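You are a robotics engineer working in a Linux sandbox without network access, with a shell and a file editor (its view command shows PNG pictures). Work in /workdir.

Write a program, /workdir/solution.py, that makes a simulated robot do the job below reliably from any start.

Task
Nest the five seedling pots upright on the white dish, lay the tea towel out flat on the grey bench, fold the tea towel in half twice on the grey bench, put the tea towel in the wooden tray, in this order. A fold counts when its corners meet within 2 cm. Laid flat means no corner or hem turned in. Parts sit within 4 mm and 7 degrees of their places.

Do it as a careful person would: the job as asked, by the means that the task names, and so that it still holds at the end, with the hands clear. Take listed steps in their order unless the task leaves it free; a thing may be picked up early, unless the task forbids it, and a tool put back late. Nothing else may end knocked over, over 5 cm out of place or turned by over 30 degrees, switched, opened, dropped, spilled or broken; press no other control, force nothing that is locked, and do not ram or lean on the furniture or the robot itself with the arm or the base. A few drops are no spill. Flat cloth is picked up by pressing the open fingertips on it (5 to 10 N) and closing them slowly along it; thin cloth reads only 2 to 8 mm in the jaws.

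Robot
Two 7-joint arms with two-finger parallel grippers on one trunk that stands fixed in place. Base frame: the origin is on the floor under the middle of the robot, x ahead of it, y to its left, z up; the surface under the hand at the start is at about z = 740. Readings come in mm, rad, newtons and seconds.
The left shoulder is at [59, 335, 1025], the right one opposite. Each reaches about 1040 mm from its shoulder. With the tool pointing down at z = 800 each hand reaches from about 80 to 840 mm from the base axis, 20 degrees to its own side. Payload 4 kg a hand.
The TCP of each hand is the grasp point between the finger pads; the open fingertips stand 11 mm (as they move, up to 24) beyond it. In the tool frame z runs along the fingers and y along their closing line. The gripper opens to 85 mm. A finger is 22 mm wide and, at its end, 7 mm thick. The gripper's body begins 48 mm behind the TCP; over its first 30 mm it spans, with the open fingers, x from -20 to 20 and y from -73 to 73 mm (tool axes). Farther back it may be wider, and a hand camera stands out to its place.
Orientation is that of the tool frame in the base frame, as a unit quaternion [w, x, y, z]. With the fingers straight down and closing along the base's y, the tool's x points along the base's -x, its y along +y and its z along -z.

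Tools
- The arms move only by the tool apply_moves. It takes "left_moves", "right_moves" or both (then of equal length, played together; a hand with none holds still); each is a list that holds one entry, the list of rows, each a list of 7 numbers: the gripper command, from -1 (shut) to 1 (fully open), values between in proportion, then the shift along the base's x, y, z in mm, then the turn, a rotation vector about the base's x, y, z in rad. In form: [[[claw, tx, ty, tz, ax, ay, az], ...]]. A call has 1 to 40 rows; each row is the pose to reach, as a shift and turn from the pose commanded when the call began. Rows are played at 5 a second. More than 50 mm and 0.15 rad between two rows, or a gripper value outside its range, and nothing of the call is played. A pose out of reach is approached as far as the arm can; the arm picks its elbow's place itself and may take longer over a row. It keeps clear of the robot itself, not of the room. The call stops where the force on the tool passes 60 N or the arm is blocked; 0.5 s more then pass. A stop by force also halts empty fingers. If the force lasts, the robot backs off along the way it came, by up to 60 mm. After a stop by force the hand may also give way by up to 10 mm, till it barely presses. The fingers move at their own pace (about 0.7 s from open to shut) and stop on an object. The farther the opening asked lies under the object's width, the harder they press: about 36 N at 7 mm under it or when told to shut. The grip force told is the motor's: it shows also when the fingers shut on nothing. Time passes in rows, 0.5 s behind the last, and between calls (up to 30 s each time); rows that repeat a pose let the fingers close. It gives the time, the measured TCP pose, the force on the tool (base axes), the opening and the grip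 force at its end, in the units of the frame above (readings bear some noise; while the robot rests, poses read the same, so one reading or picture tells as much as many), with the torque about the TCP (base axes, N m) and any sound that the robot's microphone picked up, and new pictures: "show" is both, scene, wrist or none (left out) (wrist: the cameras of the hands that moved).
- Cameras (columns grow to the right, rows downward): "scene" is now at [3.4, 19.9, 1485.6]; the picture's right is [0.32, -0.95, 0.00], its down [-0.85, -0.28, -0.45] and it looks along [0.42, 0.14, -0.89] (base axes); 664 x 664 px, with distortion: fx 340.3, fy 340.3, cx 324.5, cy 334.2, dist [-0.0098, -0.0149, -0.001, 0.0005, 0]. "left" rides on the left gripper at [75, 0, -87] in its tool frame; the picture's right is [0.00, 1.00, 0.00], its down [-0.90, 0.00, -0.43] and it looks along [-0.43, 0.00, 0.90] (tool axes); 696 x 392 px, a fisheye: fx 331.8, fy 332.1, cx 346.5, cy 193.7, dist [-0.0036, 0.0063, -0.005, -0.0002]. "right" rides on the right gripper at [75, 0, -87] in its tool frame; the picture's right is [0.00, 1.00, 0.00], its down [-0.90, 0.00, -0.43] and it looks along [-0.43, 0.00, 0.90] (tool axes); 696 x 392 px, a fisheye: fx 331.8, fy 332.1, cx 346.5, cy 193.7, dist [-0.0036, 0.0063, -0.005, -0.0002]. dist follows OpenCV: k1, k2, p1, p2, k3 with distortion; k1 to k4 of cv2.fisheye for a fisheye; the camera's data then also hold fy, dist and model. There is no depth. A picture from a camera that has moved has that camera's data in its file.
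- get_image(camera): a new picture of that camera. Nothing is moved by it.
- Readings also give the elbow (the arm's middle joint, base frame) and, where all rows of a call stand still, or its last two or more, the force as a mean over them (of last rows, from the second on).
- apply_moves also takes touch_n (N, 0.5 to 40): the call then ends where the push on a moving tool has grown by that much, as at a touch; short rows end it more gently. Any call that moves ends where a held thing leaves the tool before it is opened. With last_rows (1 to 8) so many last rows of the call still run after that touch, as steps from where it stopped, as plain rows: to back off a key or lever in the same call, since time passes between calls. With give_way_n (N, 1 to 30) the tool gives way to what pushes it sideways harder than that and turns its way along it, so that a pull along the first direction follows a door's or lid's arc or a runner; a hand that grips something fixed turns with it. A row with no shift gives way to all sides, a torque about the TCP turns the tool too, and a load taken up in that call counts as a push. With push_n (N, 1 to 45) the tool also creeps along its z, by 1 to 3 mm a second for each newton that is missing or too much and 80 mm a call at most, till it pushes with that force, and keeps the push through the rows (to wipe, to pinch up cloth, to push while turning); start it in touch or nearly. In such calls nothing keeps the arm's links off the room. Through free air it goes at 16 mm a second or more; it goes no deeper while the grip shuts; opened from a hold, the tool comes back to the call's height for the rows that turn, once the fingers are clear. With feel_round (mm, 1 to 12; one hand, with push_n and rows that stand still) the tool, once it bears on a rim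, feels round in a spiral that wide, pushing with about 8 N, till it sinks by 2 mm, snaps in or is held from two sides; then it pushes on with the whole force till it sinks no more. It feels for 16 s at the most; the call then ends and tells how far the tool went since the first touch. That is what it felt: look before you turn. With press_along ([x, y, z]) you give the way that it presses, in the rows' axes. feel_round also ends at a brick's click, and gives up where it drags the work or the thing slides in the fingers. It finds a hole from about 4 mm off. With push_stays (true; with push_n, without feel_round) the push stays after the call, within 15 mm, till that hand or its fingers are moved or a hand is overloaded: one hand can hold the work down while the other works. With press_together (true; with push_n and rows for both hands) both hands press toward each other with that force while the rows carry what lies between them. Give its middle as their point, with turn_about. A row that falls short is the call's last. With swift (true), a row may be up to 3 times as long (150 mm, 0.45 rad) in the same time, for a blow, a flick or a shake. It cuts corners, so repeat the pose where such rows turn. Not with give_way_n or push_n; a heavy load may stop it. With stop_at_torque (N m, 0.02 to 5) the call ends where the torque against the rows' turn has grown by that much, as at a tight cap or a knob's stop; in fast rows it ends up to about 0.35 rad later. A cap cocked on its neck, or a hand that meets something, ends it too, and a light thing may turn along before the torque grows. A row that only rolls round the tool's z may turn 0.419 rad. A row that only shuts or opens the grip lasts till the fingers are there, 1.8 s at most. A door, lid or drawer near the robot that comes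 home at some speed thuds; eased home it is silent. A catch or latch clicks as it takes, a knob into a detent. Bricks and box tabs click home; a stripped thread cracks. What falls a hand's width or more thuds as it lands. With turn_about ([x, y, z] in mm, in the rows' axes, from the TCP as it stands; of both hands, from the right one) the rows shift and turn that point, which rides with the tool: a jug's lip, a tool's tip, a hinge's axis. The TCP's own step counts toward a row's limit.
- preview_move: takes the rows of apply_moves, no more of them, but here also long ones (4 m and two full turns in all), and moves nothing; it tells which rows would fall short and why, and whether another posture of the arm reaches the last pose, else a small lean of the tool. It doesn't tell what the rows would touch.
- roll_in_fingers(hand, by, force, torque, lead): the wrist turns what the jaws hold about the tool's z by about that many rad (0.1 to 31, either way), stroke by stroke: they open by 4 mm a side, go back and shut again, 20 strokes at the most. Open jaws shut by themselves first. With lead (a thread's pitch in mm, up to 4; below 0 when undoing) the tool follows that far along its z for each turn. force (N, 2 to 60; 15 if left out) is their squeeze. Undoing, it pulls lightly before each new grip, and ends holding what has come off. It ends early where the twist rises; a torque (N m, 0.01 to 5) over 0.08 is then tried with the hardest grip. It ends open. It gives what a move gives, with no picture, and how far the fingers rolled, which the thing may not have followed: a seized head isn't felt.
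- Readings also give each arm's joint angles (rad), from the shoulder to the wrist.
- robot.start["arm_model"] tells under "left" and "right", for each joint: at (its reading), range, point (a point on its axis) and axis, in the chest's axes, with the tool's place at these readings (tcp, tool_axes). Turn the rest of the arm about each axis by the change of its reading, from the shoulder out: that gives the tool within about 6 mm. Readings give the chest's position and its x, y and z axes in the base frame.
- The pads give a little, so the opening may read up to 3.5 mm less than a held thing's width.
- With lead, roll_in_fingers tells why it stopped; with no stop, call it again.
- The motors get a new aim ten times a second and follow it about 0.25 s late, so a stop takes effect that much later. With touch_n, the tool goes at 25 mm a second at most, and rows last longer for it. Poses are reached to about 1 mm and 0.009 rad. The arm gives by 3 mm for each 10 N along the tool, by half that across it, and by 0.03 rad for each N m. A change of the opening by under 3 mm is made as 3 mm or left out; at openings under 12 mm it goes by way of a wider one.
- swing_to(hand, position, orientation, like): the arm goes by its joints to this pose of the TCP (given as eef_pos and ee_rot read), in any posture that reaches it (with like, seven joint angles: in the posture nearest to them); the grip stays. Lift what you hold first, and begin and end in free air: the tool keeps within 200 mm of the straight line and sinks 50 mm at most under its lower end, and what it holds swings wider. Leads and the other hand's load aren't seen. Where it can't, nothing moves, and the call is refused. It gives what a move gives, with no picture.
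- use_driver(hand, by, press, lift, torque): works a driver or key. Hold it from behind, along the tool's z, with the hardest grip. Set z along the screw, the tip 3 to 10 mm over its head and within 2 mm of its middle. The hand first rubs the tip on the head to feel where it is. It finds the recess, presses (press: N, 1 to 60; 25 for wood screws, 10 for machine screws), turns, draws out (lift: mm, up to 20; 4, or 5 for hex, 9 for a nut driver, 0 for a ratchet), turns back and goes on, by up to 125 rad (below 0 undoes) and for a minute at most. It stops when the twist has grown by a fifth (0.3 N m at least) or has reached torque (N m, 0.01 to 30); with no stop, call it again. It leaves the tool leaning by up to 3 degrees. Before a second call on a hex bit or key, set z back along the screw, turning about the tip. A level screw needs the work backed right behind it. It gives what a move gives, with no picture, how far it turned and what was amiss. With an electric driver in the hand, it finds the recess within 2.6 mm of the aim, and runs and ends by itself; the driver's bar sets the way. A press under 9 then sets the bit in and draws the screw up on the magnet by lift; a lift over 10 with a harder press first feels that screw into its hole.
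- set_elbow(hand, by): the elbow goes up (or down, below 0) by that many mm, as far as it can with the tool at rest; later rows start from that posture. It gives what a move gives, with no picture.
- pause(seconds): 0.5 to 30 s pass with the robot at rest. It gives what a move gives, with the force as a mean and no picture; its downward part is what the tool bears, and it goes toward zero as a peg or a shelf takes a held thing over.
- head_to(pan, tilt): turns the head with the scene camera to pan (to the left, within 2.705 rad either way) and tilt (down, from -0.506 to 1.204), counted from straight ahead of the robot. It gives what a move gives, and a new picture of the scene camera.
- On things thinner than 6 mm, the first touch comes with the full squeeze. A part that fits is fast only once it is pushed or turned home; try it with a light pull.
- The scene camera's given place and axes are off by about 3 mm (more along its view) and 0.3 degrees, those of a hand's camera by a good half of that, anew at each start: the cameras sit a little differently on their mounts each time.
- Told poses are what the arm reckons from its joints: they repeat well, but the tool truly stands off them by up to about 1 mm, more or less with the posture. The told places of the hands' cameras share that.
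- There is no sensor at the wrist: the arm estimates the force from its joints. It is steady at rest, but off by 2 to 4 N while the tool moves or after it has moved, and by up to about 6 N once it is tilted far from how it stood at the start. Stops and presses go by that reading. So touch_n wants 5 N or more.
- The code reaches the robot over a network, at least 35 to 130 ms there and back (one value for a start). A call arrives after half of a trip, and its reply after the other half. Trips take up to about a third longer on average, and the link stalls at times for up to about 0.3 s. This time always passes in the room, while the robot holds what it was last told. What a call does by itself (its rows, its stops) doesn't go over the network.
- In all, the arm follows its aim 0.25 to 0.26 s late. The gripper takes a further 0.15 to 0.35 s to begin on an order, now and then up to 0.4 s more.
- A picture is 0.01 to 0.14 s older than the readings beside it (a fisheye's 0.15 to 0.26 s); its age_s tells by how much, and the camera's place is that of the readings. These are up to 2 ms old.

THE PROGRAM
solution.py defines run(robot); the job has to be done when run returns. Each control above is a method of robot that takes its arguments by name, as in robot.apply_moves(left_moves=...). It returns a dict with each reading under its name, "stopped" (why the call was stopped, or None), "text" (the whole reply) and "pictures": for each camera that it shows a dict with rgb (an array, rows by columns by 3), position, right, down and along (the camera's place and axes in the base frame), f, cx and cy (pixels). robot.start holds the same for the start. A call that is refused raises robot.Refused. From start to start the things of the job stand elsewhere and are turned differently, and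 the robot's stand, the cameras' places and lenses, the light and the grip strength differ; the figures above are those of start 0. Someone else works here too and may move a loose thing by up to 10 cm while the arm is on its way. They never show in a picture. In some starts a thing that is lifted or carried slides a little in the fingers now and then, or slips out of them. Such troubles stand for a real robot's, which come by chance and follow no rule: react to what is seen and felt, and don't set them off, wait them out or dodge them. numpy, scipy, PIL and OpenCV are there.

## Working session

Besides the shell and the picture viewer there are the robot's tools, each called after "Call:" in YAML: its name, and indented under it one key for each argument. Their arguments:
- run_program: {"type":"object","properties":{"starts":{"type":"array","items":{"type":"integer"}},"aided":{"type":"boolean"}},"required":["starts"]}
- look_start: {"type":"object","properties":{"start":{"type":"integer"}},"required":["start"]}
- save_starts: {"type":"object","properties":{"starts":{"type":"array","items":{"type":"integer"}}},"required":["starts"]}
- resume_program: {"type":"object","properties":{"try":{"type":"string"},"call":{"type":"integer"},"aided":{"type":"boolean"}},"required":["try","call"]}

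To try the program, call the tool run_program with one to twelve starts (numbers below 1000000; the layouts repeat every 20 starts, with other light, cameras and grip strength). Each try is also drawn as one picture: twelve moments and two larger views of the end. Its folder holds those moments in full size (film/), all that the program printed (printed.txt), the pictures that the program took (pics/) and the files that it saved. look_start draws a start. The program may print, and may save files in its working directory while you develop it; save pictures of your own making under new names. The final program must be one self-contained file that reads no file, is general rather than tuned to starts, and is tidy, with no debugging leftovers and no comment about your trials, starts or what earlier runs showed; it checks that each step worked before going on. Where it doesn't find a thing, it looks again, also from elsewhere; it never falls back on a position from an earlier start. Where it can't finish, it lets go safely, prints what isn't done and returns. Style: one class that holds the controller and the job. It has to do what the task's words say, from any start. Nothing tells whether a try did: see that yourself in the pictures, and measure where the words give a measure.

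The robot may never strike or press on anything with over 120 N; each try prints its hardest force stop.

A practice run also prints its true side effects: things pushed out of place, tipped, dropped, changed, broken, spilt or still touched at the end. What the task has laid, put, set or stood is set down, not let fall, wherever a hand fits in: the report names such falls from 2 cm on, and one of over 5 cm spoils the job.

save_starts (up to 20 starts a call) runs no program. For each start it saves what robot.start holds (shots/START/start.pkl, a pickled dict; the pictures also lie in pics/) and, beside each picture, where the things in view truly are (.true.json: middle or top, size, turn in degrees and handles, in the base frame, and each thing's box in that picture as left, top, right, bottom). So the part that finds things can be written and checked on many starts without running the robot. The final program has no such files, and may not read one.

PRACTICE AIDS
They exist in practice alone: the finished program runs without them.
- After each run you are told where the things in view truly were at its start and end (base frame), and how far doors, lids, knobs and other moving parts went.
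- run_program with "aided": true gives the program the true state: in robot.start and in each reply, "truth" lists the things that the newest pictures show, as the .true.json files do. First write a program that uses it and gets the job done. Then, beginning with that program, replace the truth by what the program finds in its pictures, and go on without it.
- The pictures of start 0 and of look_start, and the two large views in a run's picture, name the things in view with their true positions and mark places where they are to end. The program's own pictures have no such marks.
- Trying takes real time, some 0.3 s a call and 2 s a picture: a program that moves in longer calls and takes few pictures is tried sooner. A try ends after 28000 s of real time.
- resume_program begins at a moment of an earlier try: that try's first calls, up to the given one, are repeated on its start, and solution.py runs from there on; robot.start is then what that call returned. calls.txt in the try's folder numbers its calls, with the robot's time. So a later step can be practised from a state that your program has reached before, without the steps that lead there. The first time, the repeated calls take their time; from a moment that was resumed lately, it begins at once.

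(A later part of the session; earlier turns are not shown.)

```bash
cd /workdir; sed -n 1,420p dev/main.py
```

```text
"""Nest the seedling pots on the dish, lay the tea towel flat, fold it twice and put it in the tray.

Places and directions in a plane are complex numbers, x + iy in the base frame. A hand's pose is the
place and height of its shut fingertips, the bearing of its camera, its lean and its opening.
"""
import re
from collections import namedtuple
from contextlib import suppress

import cv2
import numpy as np
from scipy import ndimage, optimize
from scipy.spatial.transform import Rotation

HANDS = ("left", "right")
OTHER = {"left": "right", "right": "left"}
SIDE = {"left": 1, "right": -1}
INWARD = {"left": -np.pi / 2, "right": np.pi / 2}
SHOULDER = {"left": 59 + 335j, "right": 59 - 335j}
SHOULDER_Z = 1025.0
TIP = 24.0
WRIST = 334.0
REST = [-0.55, 0.4, 0.0, 1.5, 0.0, 1.3, 1.7]
BENCH = 740.0
FOOT = 540 + 0j

POT_RADIUS, POT_HEIGHT, POT_PITCH, POTS = 29.0, 56.0, 18.0, 5
POT_PARTS = (((8.5, 29.0), (-8.5, 29.0)), ((-8.5, 24.5), (-47.5, 17.0)))
LYING_TILT, LYING_COLLAR = 1.26, 30.0
DISH_RADIUS, DISH_HEIGHT, DISH_FLOOR = 37.0, 12.0, 4.0
LENGTH, WIDTH = 492.0, 340.0
FOLDED_LENGTH, FOLDED_WIDTH = 244.0, 166.0
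PERIOD, BAND = 49.2, 13.0
PEAK = 2.18
TAIL = 20.0
SWAY = (0.17, 0.34, 0.17, 0, -0.24, 0, 0.12, 0, -0.05, 0)
HEM = {False: BAND / 2, True: PERIOD - BAND / 2}

Corner = namedtuple("Corner", "at axis white out")


class Trouble(Exception):
    """A step did not work."""


def pose(at=np.nan, z=np.nan, yaw=np.nan, lean=np.nan, gap=np.nan):
    """A way point; what is left out stays as it is."""
    return np.array([at, z, yaw, lean, gap], complex)


def heading(angle):
    return np.exp(1j * angle)


def unit(vector):
    return vector / max(abs(vector), 1e-9)


def tilt(lean):
    return Rotation.from_rotvec([lean.imag, -lean.real, 0])


def tool_frame(way):
    """The TCP and the rotation of a pose."""
    turn = tilt(way[3]) * Rotation.from_euler("xz", [np.pi, way[2].real])
    return np.array([way[0].real, way[0].imag, way[1].real]) - turn.apply([0, 0, TIP]), turn


def level(z):
    """The map from places to points of a level plane."""
    return lambda at: np.stack([at.real, at.imag, np.full(np.shape(at), float(z))], -1)


def upright(foot, along):
    """The map from (length + i height) to points of an upright plane."""
    return lambda at: np.stack([foot.real + along.real * at.real, foot.imag + along.imag * at.real, at.imag], -1)


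def grid(u0, u1, v0, v1, step):
    return np.arange(u0, u1 + 0.01, step)[:, None] + 1j * np.arange(v0, v1 + 0.01, step)


def project(pic, points):
    rel = points - pic["position"]
    x, y, z = rel @ pic["right"], rel @ pic["down"], rel @ pic["along"]
    k = pic["dist"]
    if pic["model"] == "fisheye":
        r = np.hypot(x, y) + 1e-9
        t = np.arctan2(r, z)
        scale = t * np.polyval([k[3], k[2], k[1], k[0], 1], t * t) / r
        u, v = x * scale, y * scale
    else:
        a, b = x / np.maximum(z, 1e-3), y / np.maximum(z, 1e-3)
        r2 = np.minimum(a * a + b * b, 2.5)
        scale = np.polyval([k[4], k[1], k[0], 1], r2)
        u = a * scale + 2 * k[2] * a * b + k[3] * (r2 + 2 * a * a)
        v = b * scale + k[2] * (r2 + 2 * b * b) + 2 * k[3] * a * b
    return np.clip(pic["f"] * u + pic["cx"], -9, 9999), np.clip(pic["fy"] * v + pic["cy"], -9, 9999)


def sample(pic, layer, points):
    """A layer of the picture at a 2-D array of points; NaN where they are out of view."""
    u, v = project(pic, points)
    return cv2.remap(pic[layer], u.astype(np.float32), v.astype(np.float32), cv2.INTER_LINEAR, borderValue=np.nan)


def with_layers(pic):
    """Adds colour layers that are measured against the bench, so light and colour cast drop out."""
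    pic = dict(pic, colour=cv2.GaussianBlur(np.asarray(pic["rgb"], np.float32), (0, 0), 0.6) + 4)
    seen = sample(pic, "colour", level(BENCH)(grid(220, 900, -400, 750, 12))).reshape(-1, 3)
    seen = seen[np.all(seen > 0, axis=1)]
    if len(seen) < 50:
        seen = pic["colour"].reshape(-1, 3)
    white = np.median(seen[seen.min(1) >= np.median(seen.min(1))], 0)
    red, green, blue = np.moveaxis(pic["colour"] / white, 2, 0).astype(np.float32)
    dark = np.maximum(red, blue) < 0.22
    pic["light"] = np.log((red + green + blue) / 3)
    pic["red"] = np.log(red / green)
    pic["yellow"] = np.log(green / blue)
    pic["blue"] = np.where(dark, np.nan, np.clip((1 - red / blue) / 0.55, 0, 1)).astype(np.float32)
    return pic


def descend(cost, start, step):
    simplex = start + np.vstack([np.zeros(len(start)), step * np.eye(len(start))])
    return optimize.minimize(cost, start, method="Nelder-Mead", options=dict(initial_simplex=simplex, xatol=0.2))


def camera_place(pic):
    return complex(*pic["position"][:2])


def fit_rim(pic, layer, guess, z, radius, spread):
    """Fits a circle to where a layer falls off, on the side away from the camera.

    Gives its centre, the height at which it has the known radius, and the share of it that fits.
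    """
    centre, size = guess, radius
    for reach in (8, 4):
        rays = unit(centre - camera_place(pic)) * heading(np.linspace(-spread, spread, 60))
        steps = size + np.arange(-reach, reach, 0.25)
        values = sample(pic, layer, level(z)(centre + rays[:, None] * steps))
        if layer == "red":
            values = np.minimum(values, 0.55)
        fall = -ndimage.gaussian_filter1d(np.nan_to_num(values, nan=9), 3, axis=1, order=1)
        edge = centre + rays * steps[fall.argmax(1)]
        fit = optimize.least_squares(lambda p: abs(edge - p[0] - 1j * p[1]) - p[2],
                                     [centre.real, centre.imag, size], loss="cauchy", f_scale=0.5)
        centre, size = complex(*fit.x[:2]), fit.x[2]
    scale = radius / size
    good = (abs(fit.fun) < 1.0) & (fall.max(1) > 0.003)
    return (camera_place(pic) + (centre - camera_place(pic)) * scale,
            pic["position"][2] + (z - pic["position"][2]) * scale, good.mean())


def ring(inner, outer, step):
    half = step * np.ceil(outer / step)
    r = abs(grid(-half, half, -half, half, step))
    mask = ((r >= inner) & (r <= outer)).astype(np.float32)
    return mask / mask.sum()


def find_pots(pic, z):
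    """Places of the pot rims that show at a height."""
    cells = grid(170, 900, -450, 900, 2.0)
    clay = (sample(pic, "red", level(z)(cells)) > 0.45).astype(np.float32)
    inside = cv2.filter2D(clay, -1, ring(0, POT_RADIUS - 2, 2.0))
    score = inside - 0.6 * cv2.filter2D(clay, -1, ring(POT_RADIUS + 1, POT_RADIUS + 7, 2.0))
    pots = []
    while score.max() > 0.55:
        pots.append(cells.flat[score.argmax()])
        score[abs(cells - pots[-1]) < 1.8 * POT_RADIUS] = 0
    return pots


def fit_lying_pot(pic, guess):
    """The middle of a lying pot's collar, the bearing of its mouth, and the share of its outline that fits."""
    clay, circle = pic["red"] > 0.25, heading(np.arange(20) * np.pi / 10)
    parts = [np.vstack([level(z)(radius * circle) for z, radius in part]) for part in POT_PARTS]

    def misfit(p):
        drawn = np.zeros(clay.shape, np.uint8)
        for part in parts:
            points = tilt(-LYING_TILT * heading(p[2] / 30)).apply(part) + [p[0], p[1], BENCH + LYING_COLLAR]
            cv2.fillConvexPoly(drawn, cv2.convexHull(np.c_[project(pic, points)].round().astype(np.int32)), 1)
        return -clay[drawn > 0].sum() / max(drawn.sum(), 1)

    starts = [np.array([at.real, at.imag, 30 * angle]) for angle in np.arange(8) * np.pi / 4
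              for at in [guess + 12 * heading(angle)]]
    fit = min((descend(misfit, start, 8) for start in starts), key=lambda fit: fit.fun)
    return complex(*fit.x[:2]), fit.x[2] / 30, -fit.fun


def find_edge(pic, around):
    """How far ahead the bench begins."""
    cells = around.imag * 1j + grid(130, 260, -150, 150, 1.0)
    light = np.nan_to_num(sample(pic, "light", level(BENCH)(cells)))
    return np.median(cells.real[ndimage.gaussian_filter1d(light, 2, axis=0, order=1).argmax(0), 0])


def find_tray(pic):
    """The tray's middle, its long axis, its length and its width, or None."""
    cells = grid(190, 900, -550, 750, 2.0)
    red, yellow = (sample(pic, layer, level(BENCH + 28)(cells)) for layer in ("red", "yellow"))
    wood = ndimage.binary_opening((red > 0.17) & (red < 0.5) & (yellow > 0.3) & (yellow < 1.0), np.ones((4, 4)))
    labels, _ = ndimage.label(wood)
    for k in np.argsort(-np.bincount(labels.ravel())[1:])[:3]:
        spots = cells[labels == k + 1]
        centre, size, angle = cv2.minAreaRect(np.c_[spots.real, spots.imag].astype(np.float32))
        if 200 < min(size) < 275 and 280 < max(size) < 350:
            axis = heading(np.radians(angle)) * (1 if size[0] > size[1] else 1j)
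            return complex(*centre), axis * np.sign(axis.real), max(size), min(size)
    return None


def find_dish(pic, around, reach):
    """The best match for a colourless disc that is lighter than its surround all the way round."""
    cells = around + grid(-reach - 45, reach + 45, -reach - 45, reach + 45, 1.5)
    points = level(BENCH + DISH_HEIGHT)(cells)
    light = sample(pic, "light", points)
    plain = (abs(sample(pic, "red", points)) < 0.15) & (light > -0.8)
    light = cv2.GaussianBlur(np.where(plain, light, np.nan), (0, 0), 0.8)
    steps = []
    for ray in heading(np.arange(24) * np.pi / 12):
        inner, outer = (ray * r / 1.5 for r in (DISH_RADIUS - 3, DISH_RADIUS + 3))
        steps.append(np.roll(light, (-round(inner.real), -round(inner.imag)), (0, 1))
                     - np.roll(light, (-round(outer.real), -round(outer.imag)), (0, 1)))
    score = np.clip(np.nan_to_num(steps), -0.1, 0.06).mean(0) / 0.06
    score[cv2.filter2D(plain.astype(np.float32), -1, ring(0, DISH_RADIUS - 4, 1.5)) < 0.9] = 0
    score[abs(cells - around) > reach] = 0
    return cells.flat[score.argmax()], score.max()


def stripe_depth(at, count, width):
    """How far inside the stripes a place is; the first stripe runs from 0 to i * width."""
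    nearest = np.clip(np.round(at.real / PERIOD), 0, count - 1) * PERIOD
    return np.minimum(BAND / 2 - abs(at.real - nearest), abs(width) / 2 - abs(at.imag - width / 2))


def find_stripes(pic, plane, count, width, window, guess, reach, angles):
    """Fits the part of the stripe pattern inside a window.

    Gives the end of the first stripe, the direction across the stripes, and how well they fit (0 to 1).
    """
    step = 3.0
    cells = grid(*window, step)
    middle = cells.mean()
    pattern = np.clip(stripe_depth(cells, count, width) / 2, -1, 1).astype(np.float32)
    reach = step * round(reach / step)
    wide = grid(window[0] - reach, window[1] + reach, window[2] - reach, window[3] + reach, step)
    best = (-np.inf,)
    for angle in angles:
        blue = np.nan_to_num(sample(pic, "blue", plane(guess + heading(angle) * (wide - middle))))
        _, score, _, (j, i) = cv2.minMaxLoc(cv2.matchTemplate(blue, pattern, cv2.TM_CCORR))
        if score > best[0]:
            best = score, guess + heading(angle) * (wide[i, j] - cells[0, 0]), angle
    cells = grid(*window, 1.5)
    depth = stripe_depth(cells, count, width)
    pattern = np.clip(depth / 2, -1, 1)
    arm = abs(cells[0, 0] - middle)

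    def seen(p):
        return np.nan_to_num(sample(pic, "blue", plane(complex(p[0], p[1]) + heading(p[2] / arm) * (cells - middle))))

    fit = descend(lambda p: -(seen(p) * pattern).mean(), np.array([best[1].real, best[1].imag, best[2] * arm]), 3)
    blue = seen(fit.x) > 0.5
    quality = blue[depth > 2.5].mean() - blue[depth < -3].sum() / (depth > 0).sum()
    axis = heading(fit.x[2] / arm)
    return complex(*fit.x[:2]) - axis * middle, axis, quality


def sharp_rise(profile):
    """The highest rise near the middle of a profile, over and above the slope beside it."""
    smooth = ndimage.uniform_filter1d(profile, 4)
    rise = smooth[6:] - smooth[:-6]
    return (rise[6:-6] - np.maximum(np.minimum(rise[:-12], rise[12:]), 0)).max()


def white_corner(pic, tip, axis, side):
    """Whether both edges of a white corner show at a place, and whether they run on right to its tip.

    They are compared with the long edge between the first two stripes.
    """
    cells = grid(-14, 80, -14, 66, 1.0)
    points = level(BENCH + 2)(tip + axis * (cells.real + 1j * side * cells.imag))
    light, red, yellow = (sample(pic, layer, points) for layer in ("light", "red", "yellow"))
    if not (light[16:43] > np.median(light[39:43]) - 0.45).all() or yellow[16:43].max() > 0.4:
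        return False, False
    cloth = light + 2 * red + yellow
    least = np.fmax(0.01, np.array([0.3, 0.2]) * sharp_rise(cloth[69:94, :29].mean(0)))
    edges = sharp_rise(cloth[18:43, :29].mean(0)), sharp_rise(cloth[:29, 22:].mean(1))
    ends = sharp_rise(cloth[16:29, :29].mean(0)), sharp_rise(cloth[:29, 16:29].mean(1))
    return all(edges > least), sum(ends) > min(sum(edges) / 2, 0.04)


def find_corner(pic, guess, side, bearings, reach, span=60, least=0.6):
    """A corner of the towel: its place, its long edge's direction, whether its hem is white and its tip lies out."""
    window = (-51, span, *sorted((-30 * side, 70 * side)))
    end, axis, quality = find_stripes(pic, level(BENCH + 2), 2, side * WIDTH, window, guess, reach, bearings)
    if quality < least:
        raise Trouble("a corner of the towel does not show")
    white, out = map(bool, white_corner(pic, end - axis * HEM[True], axis, side))
    if not white:
        tip = level(BENCH + 2)(end + axis * grid(-3, 3, *sorted((2 * side, 11 * side)), 1.0))
        out = bool(sample(pic, "blue", tip).mean() > 0.18)
    return Corner(end - axis * HEM[white], axis, white, out)


def side_by_side(left, right, distance):
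    """Whether two places lie across the bench from each other, about as far apart as they do on the flat towel."""
    return -70 < abs(left - right) - distance < 25 and abs(np.angle((left - right) / 1j)) < 0.5


def lies_flat(far, near):
    """Whether all four tips lie out, as far apart as the towel is wide and long, with one white hem and one blue."""
    return (all(corner.out for hem in (far, near) for corner in hem.values())
            and all(abs(abs(hem["left"].at - hem["right"].at) - WIDTH) < 14 for hem in (far, near))
            and all(abs(abs(far[hand].at - near[hand].at) - LENGTH) < 12 for hand in HANDS)
            and far["left"].white == far["right"].white != near["left"].white == near["right"].white)


def stripe_reach(pic, z, start, along, out):
    """How far the stripes of any layer reach beyond a line, at the near and at the far end of the folded towel."""
    cells = grid(-10, FOLDED_LENGTH + 10, -45, 45, 1.0)
    blue = sample(pic, "blue", level(z)(start + along * cells.real + out * cells.imag)) > 0.5
    reach = np.where(ndimage.binary_opening(blue, np.ones((5, 1))), cells.imag + 0.5, -45).max(1)
    return np.array([reach[:80].max(), reach[-115:].max()])


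def hanging_outline(before, after, plane, cells):
    """For each column of an upright plane, how far down the cloth has come between two pictures."""
    points = plane(cells)
    old, new = (np.sqrt(np.exp(sample(pic, "light", points))) * 2 for pic in (before, after))
    plain = [(sample(pic, "red", points) < 0.2) & (sample(pic, "yellow", points) < 0.35) for pic in (before, after)]
    blue = sample(after, "blue", points) > 0.5
    change = new - old * np.nanmedian(new / old)
    sharp, busy = (np.nan_to_num(ndimage.gaussian_gradient_magnitude(layer, 1.2)) for layer in (change, old))
    sharp = (sharp > max(0.008, 3.5 * np.median(sharp)) + 0.2 * busy) & ndimage.binary_erosion(plain[1], iterations=4)
    cloth = ndimage.binary_opening(sharp | plain[1] & (abs(change) > 0.2) | blue, np.ones((2, 2)))
    labels, _ = ndimage.label(ndimage.binary_dilation(cloth, iterations=2))
    joined = np.bincount(labels.ravel(), (blue | cloth & (cells.imag > cells.imag.max() - 45)).ravel()) > 30
    return np.where(joined[labels] & cloth, cells.imag + 3, np.inf).min(1)


def lowest_tip(outlines, heights, eye, plane, cells):
    """The lowest tip of a cloth that was seen at three heights, or None; a nearer tip seems to sink faster."""
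    across, last = cells.real[:, 0], outlines[-1]
    tips = []
    for k in np.flatnonzero((last == ndimage.minimum_filter1d(last, 31)) & (last < last.min() + 40)):
        column = across[(abs(across - across[k]) < 15) & (last < last[k] + 3)].mean()
        seen = np.array([outline[abs(across - column) < 9].min() for outline in outlines])
        if np.isfinite(seen).all() and abs(seen[0] + seen[2] - 2 * seen[1]) < 7:
            depth = (heights[0] - heights[2]) / max(seen[0] - seen[2], 1)
            if 0.45 < depth < 1.6:
                tips.append(eye + depth * (plane(np.array(column + 1j * seen[2])) - eye))
    return min(tips, key=lambda tip: tip[2], default=None)


class Job:
    def __init__(self, robot):
        self.robot = robot
        self.now = robot.start
        self.yaw = {hand: np.pi for hand in HANDS}
        self.gap = {hand: 85.0 for hand in HANDS}
        self.nested = 0
        self.skew = 0

    # Moving and looking

    def state(self, hand):
        w, x, y, z = self.now[hand + "_ee_rot"]
        turn = Rotation.from_quat([x, y, z, w])
        axis = turn.apply([0, 0, 1])
        tip = np.array(self.now[hand + "_eef_pos"]) + TIP * axis
        lean = unit(complex(*axis[:2])) * np.arccos(np.clip(-axis[2], -1, 1))
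        side = complex(*(tilt(lean).inv() * turn).apply([1, 0, 0])[:2])
        self.yaw[hand] += np.angle(side / heading(self.yaw[hand]))
        return pose(complex(*tip[:2]), tip[2], self.yaw[hand], lean, self.gap[hand])

    def place(self, hand):
        return self.state(hand)[0]

    def height(self, hand):
        return self.state(hand)[1].real

    def opening(self, hand):
        return self.now[hand + "_finger_gap"]

    def move(self, ways, step=44.0, hold=0, **options):
        """Takes the hands together through their way points; False where the robot stopped early."""
        goals, legs = {hand: self.state(hand) for hand in ways}, []
        for k in range(max(map(len, ways.values()))):
            points = {hand: way[min(k, len(way) - 1)] for hand, way in ways.items()}
            goals = {hand: np.where(np.isnan(points[hand]), goals[hand], points[hand]) for hand in ways}
            legs.append(goals)
        while legs:
            rows = [{hand: self.state(hand) for hand in ways}]
            while legs and len(rows) <= 34:
                here, there = rows[-1], legs[0]
                change = [abs(there[hand] - here[hand]) for hand in ways]
                count = int(np.ceil(max(max(np.hypot(c[0], c[1]) / step, (c[2] + c[3]) / 0.14, 1) for c in change)))
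                fits = min(count, 35 - len(rows))
                rows += [{hand: here[hand] + (there[hand] - here[hand]) * (k + 1) / count for hand in ways}
                         for k in range(fits)]
                if fits == count:
                    legs.pop(0)
            if not self.play(rows + ([] if legs else rows[-1:] * hold), options):
                return False
            if legs and self.miss(rows[-1]) > 40:
                raise Trouble("a pose is out of reach")
        if not options and self.miss(goals) > 25:
            raise Trouble("a pose is out of reach")
        return True

    def play(self, rows, options):
        moves = {}
        for hand in rows[0]:
            start, facing = tool_frame(rows[0][hand])
            lines = []
            for row in rows[1:]:
```

```bash
cd /workdir; sed -n 420,800p dev/main.py
```

```text
            for row in rows[1:]:
                tcp, turn = tool_frame(row[hand])
                claw = np.clip(row[hand][4].real / 42.5 - 1, -1, 1)
                lines.append([float(x) for x in (claw, *(tcp - start), *(turn * facing.inv()).as_rotvec())])
            moves[hand + "_moves"] = [lines]
        try:
            self.now = self.robot.apply_moves(**moves, **options)
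        except self.robot.Refused as refusal:
            raise Trouble(f"a move was refused: {refusal}") from refusal
        for hand, last in rows[-1].items():
            self.gap[hand] = last[4].real
            self.yaw[hand] = (self.yaw[hand] + last[2].real) / 2
        stopped = self.now["stopped"] or ""
        if "left the tool" in stopped:
            rest = rows[min(int(re.search(r"\d+", stopped + "1").group()), len(rows) - 1):]
            return self.move({hand: [row[hand] for row in rest] for hand in rows[0]}, **options)
        return not stopped

    def miss(self, goals):
        return max(np.hypot(*abs(self.state(hand) - goal)[:2]) for hand, goal in goals.items())

    def go(self, hand, *way, **options):
        return self.move({hand: way}, **options)

    def travel(self, ways, **options):
        """A move that nothing should stop."""
        if not self.move(ways, **options):
            raise Trouble(self.now["stopped"])

    def look(self, camera):
        return with_layers(self.robot.get_image(camera=camera)["pictures"][camera])

    def lean_for(self, hand, at, z, toward, lean=0):
        """Adds to a lean the least in one direction with which a hand reaches a place."""
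        for angle in sorted(np.arange(-10, 20) * 0.05, key=abs):
            total = lean + angle * toward
            wrist = at - WRIST * np.sin(abs(total)) * unit(total) - SHOULDER[hand]
            if 262 < np.hypot(abs(wrist), z + WRIST * np.cos(abs(total)) - SHOULDER_Z) < 700:
                return total
        raise Trouble("a place is out of reach")

    def over(self, hand, at, z, yaw, gap=np.nan, lean=0):
        """A pose that leans as far as the reach needs, if possible so that its closing line stays level."""
        with suppress(Trouble):
            return pose(at, z, yaw, self.lean_for(hand, at, z, heading(yaw), lean), gap)
        return self.reaching(hand, at, z, yaw, lean, gap)

    def reaching(self, hand, at, z, yaw, lean, gap=np.nan):
        """A pose that leans further, in line with the arm, where the reach needs it."""
        return pose(at, z, yaw, self.lean_for(hand, at, z, unit(at - SHOULDER[hand]), lean), gap)

    def rise(self, hand, z):
        return pose(z=max(z, self.height(hand)))

    def twisted(self, hand):
        joints = self.now[hand + "_joint angles"]
        return joints[1] < -0.15 or abs(joints[2]) > 1.1 or joints[5] < 0

    def swing(self, hand, like):
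        with suppress(self.robot.Refused):
            self.now = self.robot.swing_to(hand=hand, position=self.now[hand + "_eef_pos"],
                                           orientation=self.now[hand + "_ee_rot"], like=like)

    def unwind(self, hand, twist=0.0):
        """Turns a nearly upright upper arm back about its own axis; the hand stays where it is."""
        joints = self.now[hand + "_joint angles"]
        if abs(joints[2] - twist) > 0.4:
            self.swing(hand, [float(np.angle(heading(joints[0] - joints[2] + twist))), abs(joints[1]), twist, *joints[3:]])

    def park(self, *hands):
        try:
            self.travel({hand: [self.rise(hand, 930), pose(450 + 560j * SIDE[hand], 1000, -1.2 * SIDE[hand], 0, 85)]
                         for hand in hands})
        finally:
            for hand in filter(self.twisted, hands):
                self.swing(hand, REST)

    def locate_tray(self):
        for pan, nod in ((0.1, 1.0), (-0.25, 1.1), (0.4, 0.9)):
            self.now = self.robot.head_to(pan=pan, tilt=nod)
            self.tray = find_tray(self.look("scene"))
            if self.tray:
                return
        for at in (450 - 250j, 450 + 0j):
            self.travel({"right": [self.over("right", at, 1080, INWARD["right"], 85)]}, hold=1)
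            self.tray = find_tray(self.look("right"))
            self.park("right")
            if self.tray:
                return
        raise Trouble("the tray does not show")

    # The pots

    def stack_top(self, count):
        return BENCH + DISH_FLOOR + POT_HEIGHT + POT_PITCH * (count - 1)

    def rim(self, pic, layer, guess, z, radius, spread):
        """Fits a rim in a picture of the left hand, allowing for how its camera sits."""
        centre, z, share = fit_rim(pic, layer, guess, z, radius, spread)
        return centre - self.skew * heading(self.yaw["left"]), z, share

    def overview(self, around):
        self.travel({"left": [self.rise("left", 900), self.over("left", around - 20j, 1050, -np.pi / 2, 85)]}, hold=1)
        return self.look("left")

    def locate_dish(self):
        """Finds the dish from two opposite sides, which also shows how far off the camera sits."""
        self.now = self.robot.head_to(pan=0.25, tilt=1.0)
        pots = find_pots(self.look("scene"), BENCH + POT_HEIGHT)
        around = np.mean(pots) if pots else 450 + 450j
        for shift in (80, 100 - 120j, 100 + 120j, -60):
            pic = self.overview(around + shift)
            self.dish, score = find_dish(pic, around, 300)
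            if score > 0.7:
                break
        else:
            raise Trouble("the dish does not show")
        self.edge = find_edge(pic, camera_place(pic))
        self.skew, seen = 0, []
        for yaw in (-np.pi / 2, np.pi / 2):
            self.travel({"left": [pose(self.dish - 50 * heading(yaw), 850, yaw, 0)]}, hold=2)
            pic = self.look("left")
            self.dish, _ = find_dish(pic, self.dish, 110)
            seen.append(self.rim(pic, "light", self.dish, BENCH + DISH_HEIGHT, DISH_RADIUS, 2.6)[0])
        if abs(seen[1] - seen[0]) < 12:
            self.dish, self.skew = np.mean(seen), (seen[1] - seen[0]) / 2j

    def locate_stack(self, pic):
        """Follows the dish if it has been moved, and counts the pots on it by the height of the top rim."""
        if self.nested:
            top = self.stack_top(self.nested)
            fits = [self.rim(pic, "red", pot, top, POT_RADIUS, 2.2) for pot in find_pots(pic, top) if abs(pot - self.dish) < 110]
            fits = [fit for fit in fits if fit[2] > 0.6 and fit[1] < self.height("left") - 10]
            if not fits:
                raise Trouble("the stack does not show")
            centre, z, _ = min(fits, key=lambda fit: abs(fit[0] - self.dish) + 3 * abs(fit[1] - top))
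            self.nested = int(np.clip(round((z - self.stack_top(0)) / POT_PITCH), 1, POTS))
        else:
            centre, score = find_dish(pic, self.dish, 110)
            if score < 0.6:
                raise Trouble("the dish does not show")
            centre = self.rim(pic, "light", centre, BENCH + DISH_HEIGHT, DISH_RADIUS, 2.6)[0]
        if abs(centre - self.dish) > 6:
            self.dish = centre

    def loose_pots(self, pic):
        pots = [pot for pot in find_pots(pic, BENCH + POT_HEIGHT) if abs(pot - self.dish) > 55]
        return sorted(pots, key=lambda pot: abs(pot - self.dish))

    def nest_pots(self):
        self.locate_dish()
        pots = []
        for attempt in range(4 * POTS):
            try:
                if self.nested == POTS:
                    self.travel({"left": [pose(self.dish - 55 * heading(self.yaw["left"]), self.stack_top(POTS) + 50)]}, hold=1)
                    self.locate_stack(self.look("left"))
                    if self.nested == POTS:
                        return
                if not pots:
                    pots = self.loose_pots(self.overview(self.dish - 70 + 50j + (attempt > 0) * 110 * heading(attempt)))
                if pots:
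                    self.set_pot(self.take_pot(pots.pop(0), pots))
            except Trouble as trouble:
                print("Trying a pot again:", trouble)
                pots = []
        raise Trouble("not all pots could be nested")

    def take_pot(self, pot, others):
        others = np.array([*others, self.dish])

        def room(yaw):
            fingers = pot + heading(yaw) * np.array([11 + 48j, -11 + 48j, 11 - 48j, -11 - 48j])
            return min(abs(fingers[:, None] - others).min(), POT_RADIUS + 22) - abs(yaw)

        yaw = max(np.linspace(-np.pi / 2, np.pi / 2, 13), key=room)
        rim = BENCH + POT_HEIGHT
        clear = max(rim, self.stack_top(self.nested)) + 25
        self.travel({"left": [self.rise("left", clear), self.over("left", pot, clear, yaw, 74), pose(z=rim + 35)]}, hold=1)
        pic = self.look("left")
        near = [seen for seen in find_pots(pic, rim) if abs(seen - pot) < 25]
        if not near:
            raise Trouble("the pot has moved")
        pot, z, share = self.rim(pic, "red", near[0], rim, POT_RADIUS, 1.8)
        if share < 0.6 or abs(z - rim) > 12:
            self.stand_up(pic, near[0], others)
            raise Trouble("the pot was not upright")
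        self.travel({"left": [self.over("left", pot, rim + 8, yaw)]})
        self.go("left", pose(pot, rim - 17), step=5, touch_n=8)
        if self.height("left") < rim - 12:
            self.go("left", pose(gap=52))
        if not self.has_pot():
            self.go("left", pose(gap=74))
            raise Trouble("the pot was missed")
        return yaw

    def stand_up(self, pic, pot, others):
        """Takes a lying pot by its collar with the hand leaning, and tips it upright onto a free spot."""
        collar, mouth, share = fit_lying_pot(pic, pot)
        if share < 0.94:
            return
        clear = self.stack_top(POTS) + 40
        mouth = (mouth + 2.3) % (2 * np.pi) - 2.3

        def grip(at, z, yaw, lean, beyond):
            return pose(at + beyond * np.sin(lean) * heading(yaw), z - beyond * np.cos(lean), yaw, lean * heading(yaw))

        z, lean = BENCH + LYING_COLLAR, -0.4
        self.travel({"left": [pose(z=clear), pose(collar, clear, mouth, 0, 78), grip(collar, z, mouth, lean, -45)]})
        self.go("left", grip(collar, z, mouth, lean, 12), step=5, touch_n=10)
        self.go("left", pose(gap=52))
        if not self.has_pot():
            self.go("left", pose(gap=78))
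            return
        spots = (self.dish + grid(-230, -30, 40, 170, 10.0)).ravel()
        spots = spots[abs(spots + 300j - SHOULDER["left"]) < 680]
        spot = spots[abs(spots[:, None] - others).min(1).argmax()]
        z, yaw = BENCH + POT_HEIGHT - 8.5, -np.pi / 2
        self.travel({"left": [pose(z=clear), grip(spot, clear + 12, yaw, lean, 12),
                              grip(spot, clear, yaw, lean + LYING_TILT, 12), grip(spot, z + 15, yaw, lean + LYING_TILT, 12)]})
        self.go("left", pose(z=self.height("left") - 18), step=3, touch_n=5)
        self.go("left", pose(gap=76))
        self.travel({"left": [grip(spot, z, yaw, lean + LYING_TILT, -50), pose(z=clear)]}, step=25)

    def has_pot(self):
        return 54.5 < self.opening("left") < 62

    def set_pot(self, yaw):
        carry = max(self.stack_top(self.nested), BENCH + POT_HEIGHT) + POT_HEIGHT - 3
        self.travel({"left": [pose(z=carry), pose(self.dish - 55 * heading(yaw), carry, yaw, 0)]}, hold=1)
        self.locate_stack(self.look("left"))
        if not self.has_pot():
            raise Trouble("the pot slipped out")
        seat = self.stack_top(self.nested + 1) - 17
        self.travel({"left": [pose(self.dish, carry, yaw, 0)]})
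        self.go("left", pose(self.dish, seat - 4, yaw, 0), step=5, touch_n=5)
        self.go("left", pose(gap=72))
        self.travel({"left": [pose(z=seat + 45)]})
        self.nested += 1

    # Holding cloth

    def press(self, spots, gap, push=9.0, layers=1):
        """Presses the fingertips on the cloth; spots holds a place, a yaw and a lean for each hand."""
        touch = np.interp(gap, [0, 30, 45, 60, 85], [1.5, 1, -0.5, -3.7, -12]) + BENCH + 2.5 * layers
        self.travel({hand: [self.over(hand, at, touch + z, yaw, gap, lean) for z in (45, 5)]
                     for hand, (at, yaw, lean) in spots.items()})
        self.bear_down(spots, push)

    def bear_down(self, hands, push):
        for _ in range(4):
            self.move({hand: [pose()] for hand in hands}, hold=2, push_n=push)
            if all(self.now[hand + "_contact_force"][2] > push - 3 for hand in hands):
                return

    def pinch(self, spots, gap, push=9.0, layers=1):
        self.press(spots, gap, push, layers)
        self.move({hand: [pose(gap=0)] for hand in spots}, push_n=push)

    def holds(self, hand):
        return self.opening(hand) > 1.1

    def carry(self, ways, **options):
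        self.travel(ways, **options)
        if not all(map(self.holds, ways)):
            raise Trouble("the towel slipped out")

    def pair(self, middle, half, z, lean=0, slope=0, shy=0):
        """Poses of both hands side by side, their cameras toward each other; the left one may shy from the pots."""
        step, rise = 1j * half * np.cos(slope), half * np.sin(slope)
        return [self.reaching("left", middle + step, z + rise, INWARD["left"], lean + 1j * shy),
                self.reaching("right", middle - step, z - rise, INWARD["right"], lean)]

    def carry_pairs(self, pairs, **options):
        self.carry(dict(zip(HANDS, zip(*pairs))), **options)

    # Laying the towel flat

    def grab_heap(self, hand):
        cells = grid(self.edge, 760, -450, 700, 3.0)
        spots = cells[sample(self.look("scene"), "blue", level(BENCH + 20)(cells)) > 0.5]
        at = spots[abs(spots - spots.mean()).argmin()]
        *above, low = (self.over(hand, at, z, INWARD[hand] / 2, 60) for z in (950, 830, BENCH - 8))
        self.travel({hand: above})
        self.go(hand, low, step=5, touch_n=5)
        self.move({hand: [pose(gap=0)]}, push_n=7)
        self.lift(hand)

    def lift(self, hand):
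        self.carry({hand: [pose(z=950), pose(z=1150, lean=0.7 * unit(self.place(hand) - SHOULDER[hand]))]}, step=35)

    def aloft(self, holder, z, bearing=1.2):
        yaw = -bearing * SIDE[holder]
        return pose(FOOT, z, yaw, 1.5 * heading(yaw))

    def hoist(self, holder, z, bearing=1.2):
        self.carry({holder: [self.aloft(holder, z, bearing)]}, step=35)
        self.unwind(holder)

    def find_tip(self, holder, facing):
        """Lowers the hanging towel in steps before the other hand's camera, till its lowest tip is located."""
        taker = OTHER[holder]
        self.travel({taker: [pose(FOOT - 170 * facing, 935, np.angle(facing), 1.58 * facing, 85)]}, hold=8)
        pic = self.look(taker)
        plane, cells = upright(FOOT, 1j * facing), grid(-180, 180, 850, 1050, 1.5)
        outlines, heights = [], []
        for z in range(1570, 1000, -40):
            self.carry({holder: [pose(FOOT, z)]}, step=20, hold=2)
            before, pic = pic, self.look(taker)
            outlines.append(hanging_outline(before, pic, plane, cells))
            heights.append(self.height(holder))
            tip = lowest_tip(outlines[-3:], heights[-3:], pic["position"], plane, cells) if len(heights) > 2 else None
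            if tip is not None and 890 < tip[2] < 1030:
                return complex(*tip[:2]), tip[2]
            if outlines[-1].min() < 865:
                break
        return None

    def take_lowest(self, holder):
        """Hangs the towel from one hand and takes its lowest corner with the other; gives the length between."""
        taker = OTHER[holder]
        for above, below in ((1.2, 1.3), (0.4, 1.5), (0.8, 1.2), (0.1, 1.4)):
            if above != 1.2:
                self.carry({holder: [pose(z=1580)]}, step=35)
            self.hoist(holder, 1610, above)
            facing = heading(-below * SIDE[taker])
            tip = self.find_tip(holder, facing)
            if tip is None:
                continue
            at, z = tip[0], tip[1] + 21
            self.travel({taker: [pose(at - 90 * facing, z), pose(at + 22 * facing, z)]}, step=30)
            self.go(taker, pose(gap=0))
            if self.holds(taker):
                self.go(holder, pose(z=min(self.height(holder) + 110, 1615)), step=5, touch_n=5)
                top = self.height(holder)
                dip = [self.over(holder, FOOT, top - 15, -turn * SIDE[holder]) for turn in (above, 1.2) if above != 1.2 and top < 1450]
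                self.carry({holder: [*dip, self.aloft(holder, top - 15)], taker: [pose()]})
                return np.hypot(abs(self.place(taker) - FOOT), top - self.height(taker))
            self.go(taker, pose(gap=85))
            self.travel({taker: [pose(at - 120 * facing)]})
        raise Trouble("the towel's lowest corner could not be taken")

    def hand_over(self, holder, length):
        """Brings the lower hand over the upper one, which lets go where the towel falls clear of the bench."""
        taker, side = OTHER[holder], 1j * SIDE[holder]
        low, high = self.height(taker), 1420
        self.carry({holder: [pose(FOOT + 100 * side, low + 0.8 * length), pose(z=high - 0.45 * length)],
                    taker: [pose(FOOT - 60 * side, low + 0.1 * length), pose(z=high)]}, step=35)
        self.go(holder, pose(gap=85))
        self.travel({holder: [pose(FOOT + 200 * side)]})
        if self.twisted(holder):
            self.park(holder)

    def take_diagonal(self):
        """Passes the towel from hand to hand till they hold opposite corners; gives the length between."""
        holder = "left"
        self.grab_heap(holder)
        for turn in range(5):
            length = self.take_lowest(holder)
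            if turn and length > 558 - 12 * turn:
                return length
            if turn > 1 and length < 420:
                break
            self.hand_over(holder, length)
            holder = OTHER[holder]
        raise Trouble("the towel does not hang open")

    def lay_diagonal(self, length, free):
        """Lays the towel down from two opposite corners, so that the other two stick out; one hand lets go.

        Gives the place where the corner that shares a hem with the left one is expected.
        """
        half = length / 2 - 12
        y = 1j * (min(self.dish.imag + 5, {"left": 470, "right": 360}[free]) - half)

        def both(x, z, left, right):
            return [self.reaching("left", x + y + 1j * half, z, -1.1, -1j * left),
                    self.reaching("right", x + y - 1j * half, z, np.pi / 2, 1j * right)]

        self.carry_pairs([both(540, 1130, 0.2, 0.4)], step=35, hold=2)
        self.carry_pairs([both(590, 1090, 0.2, 0.4), both(460, 1000, 0.2, 0.3), both(350, 900, 0.3, 0.2),
```

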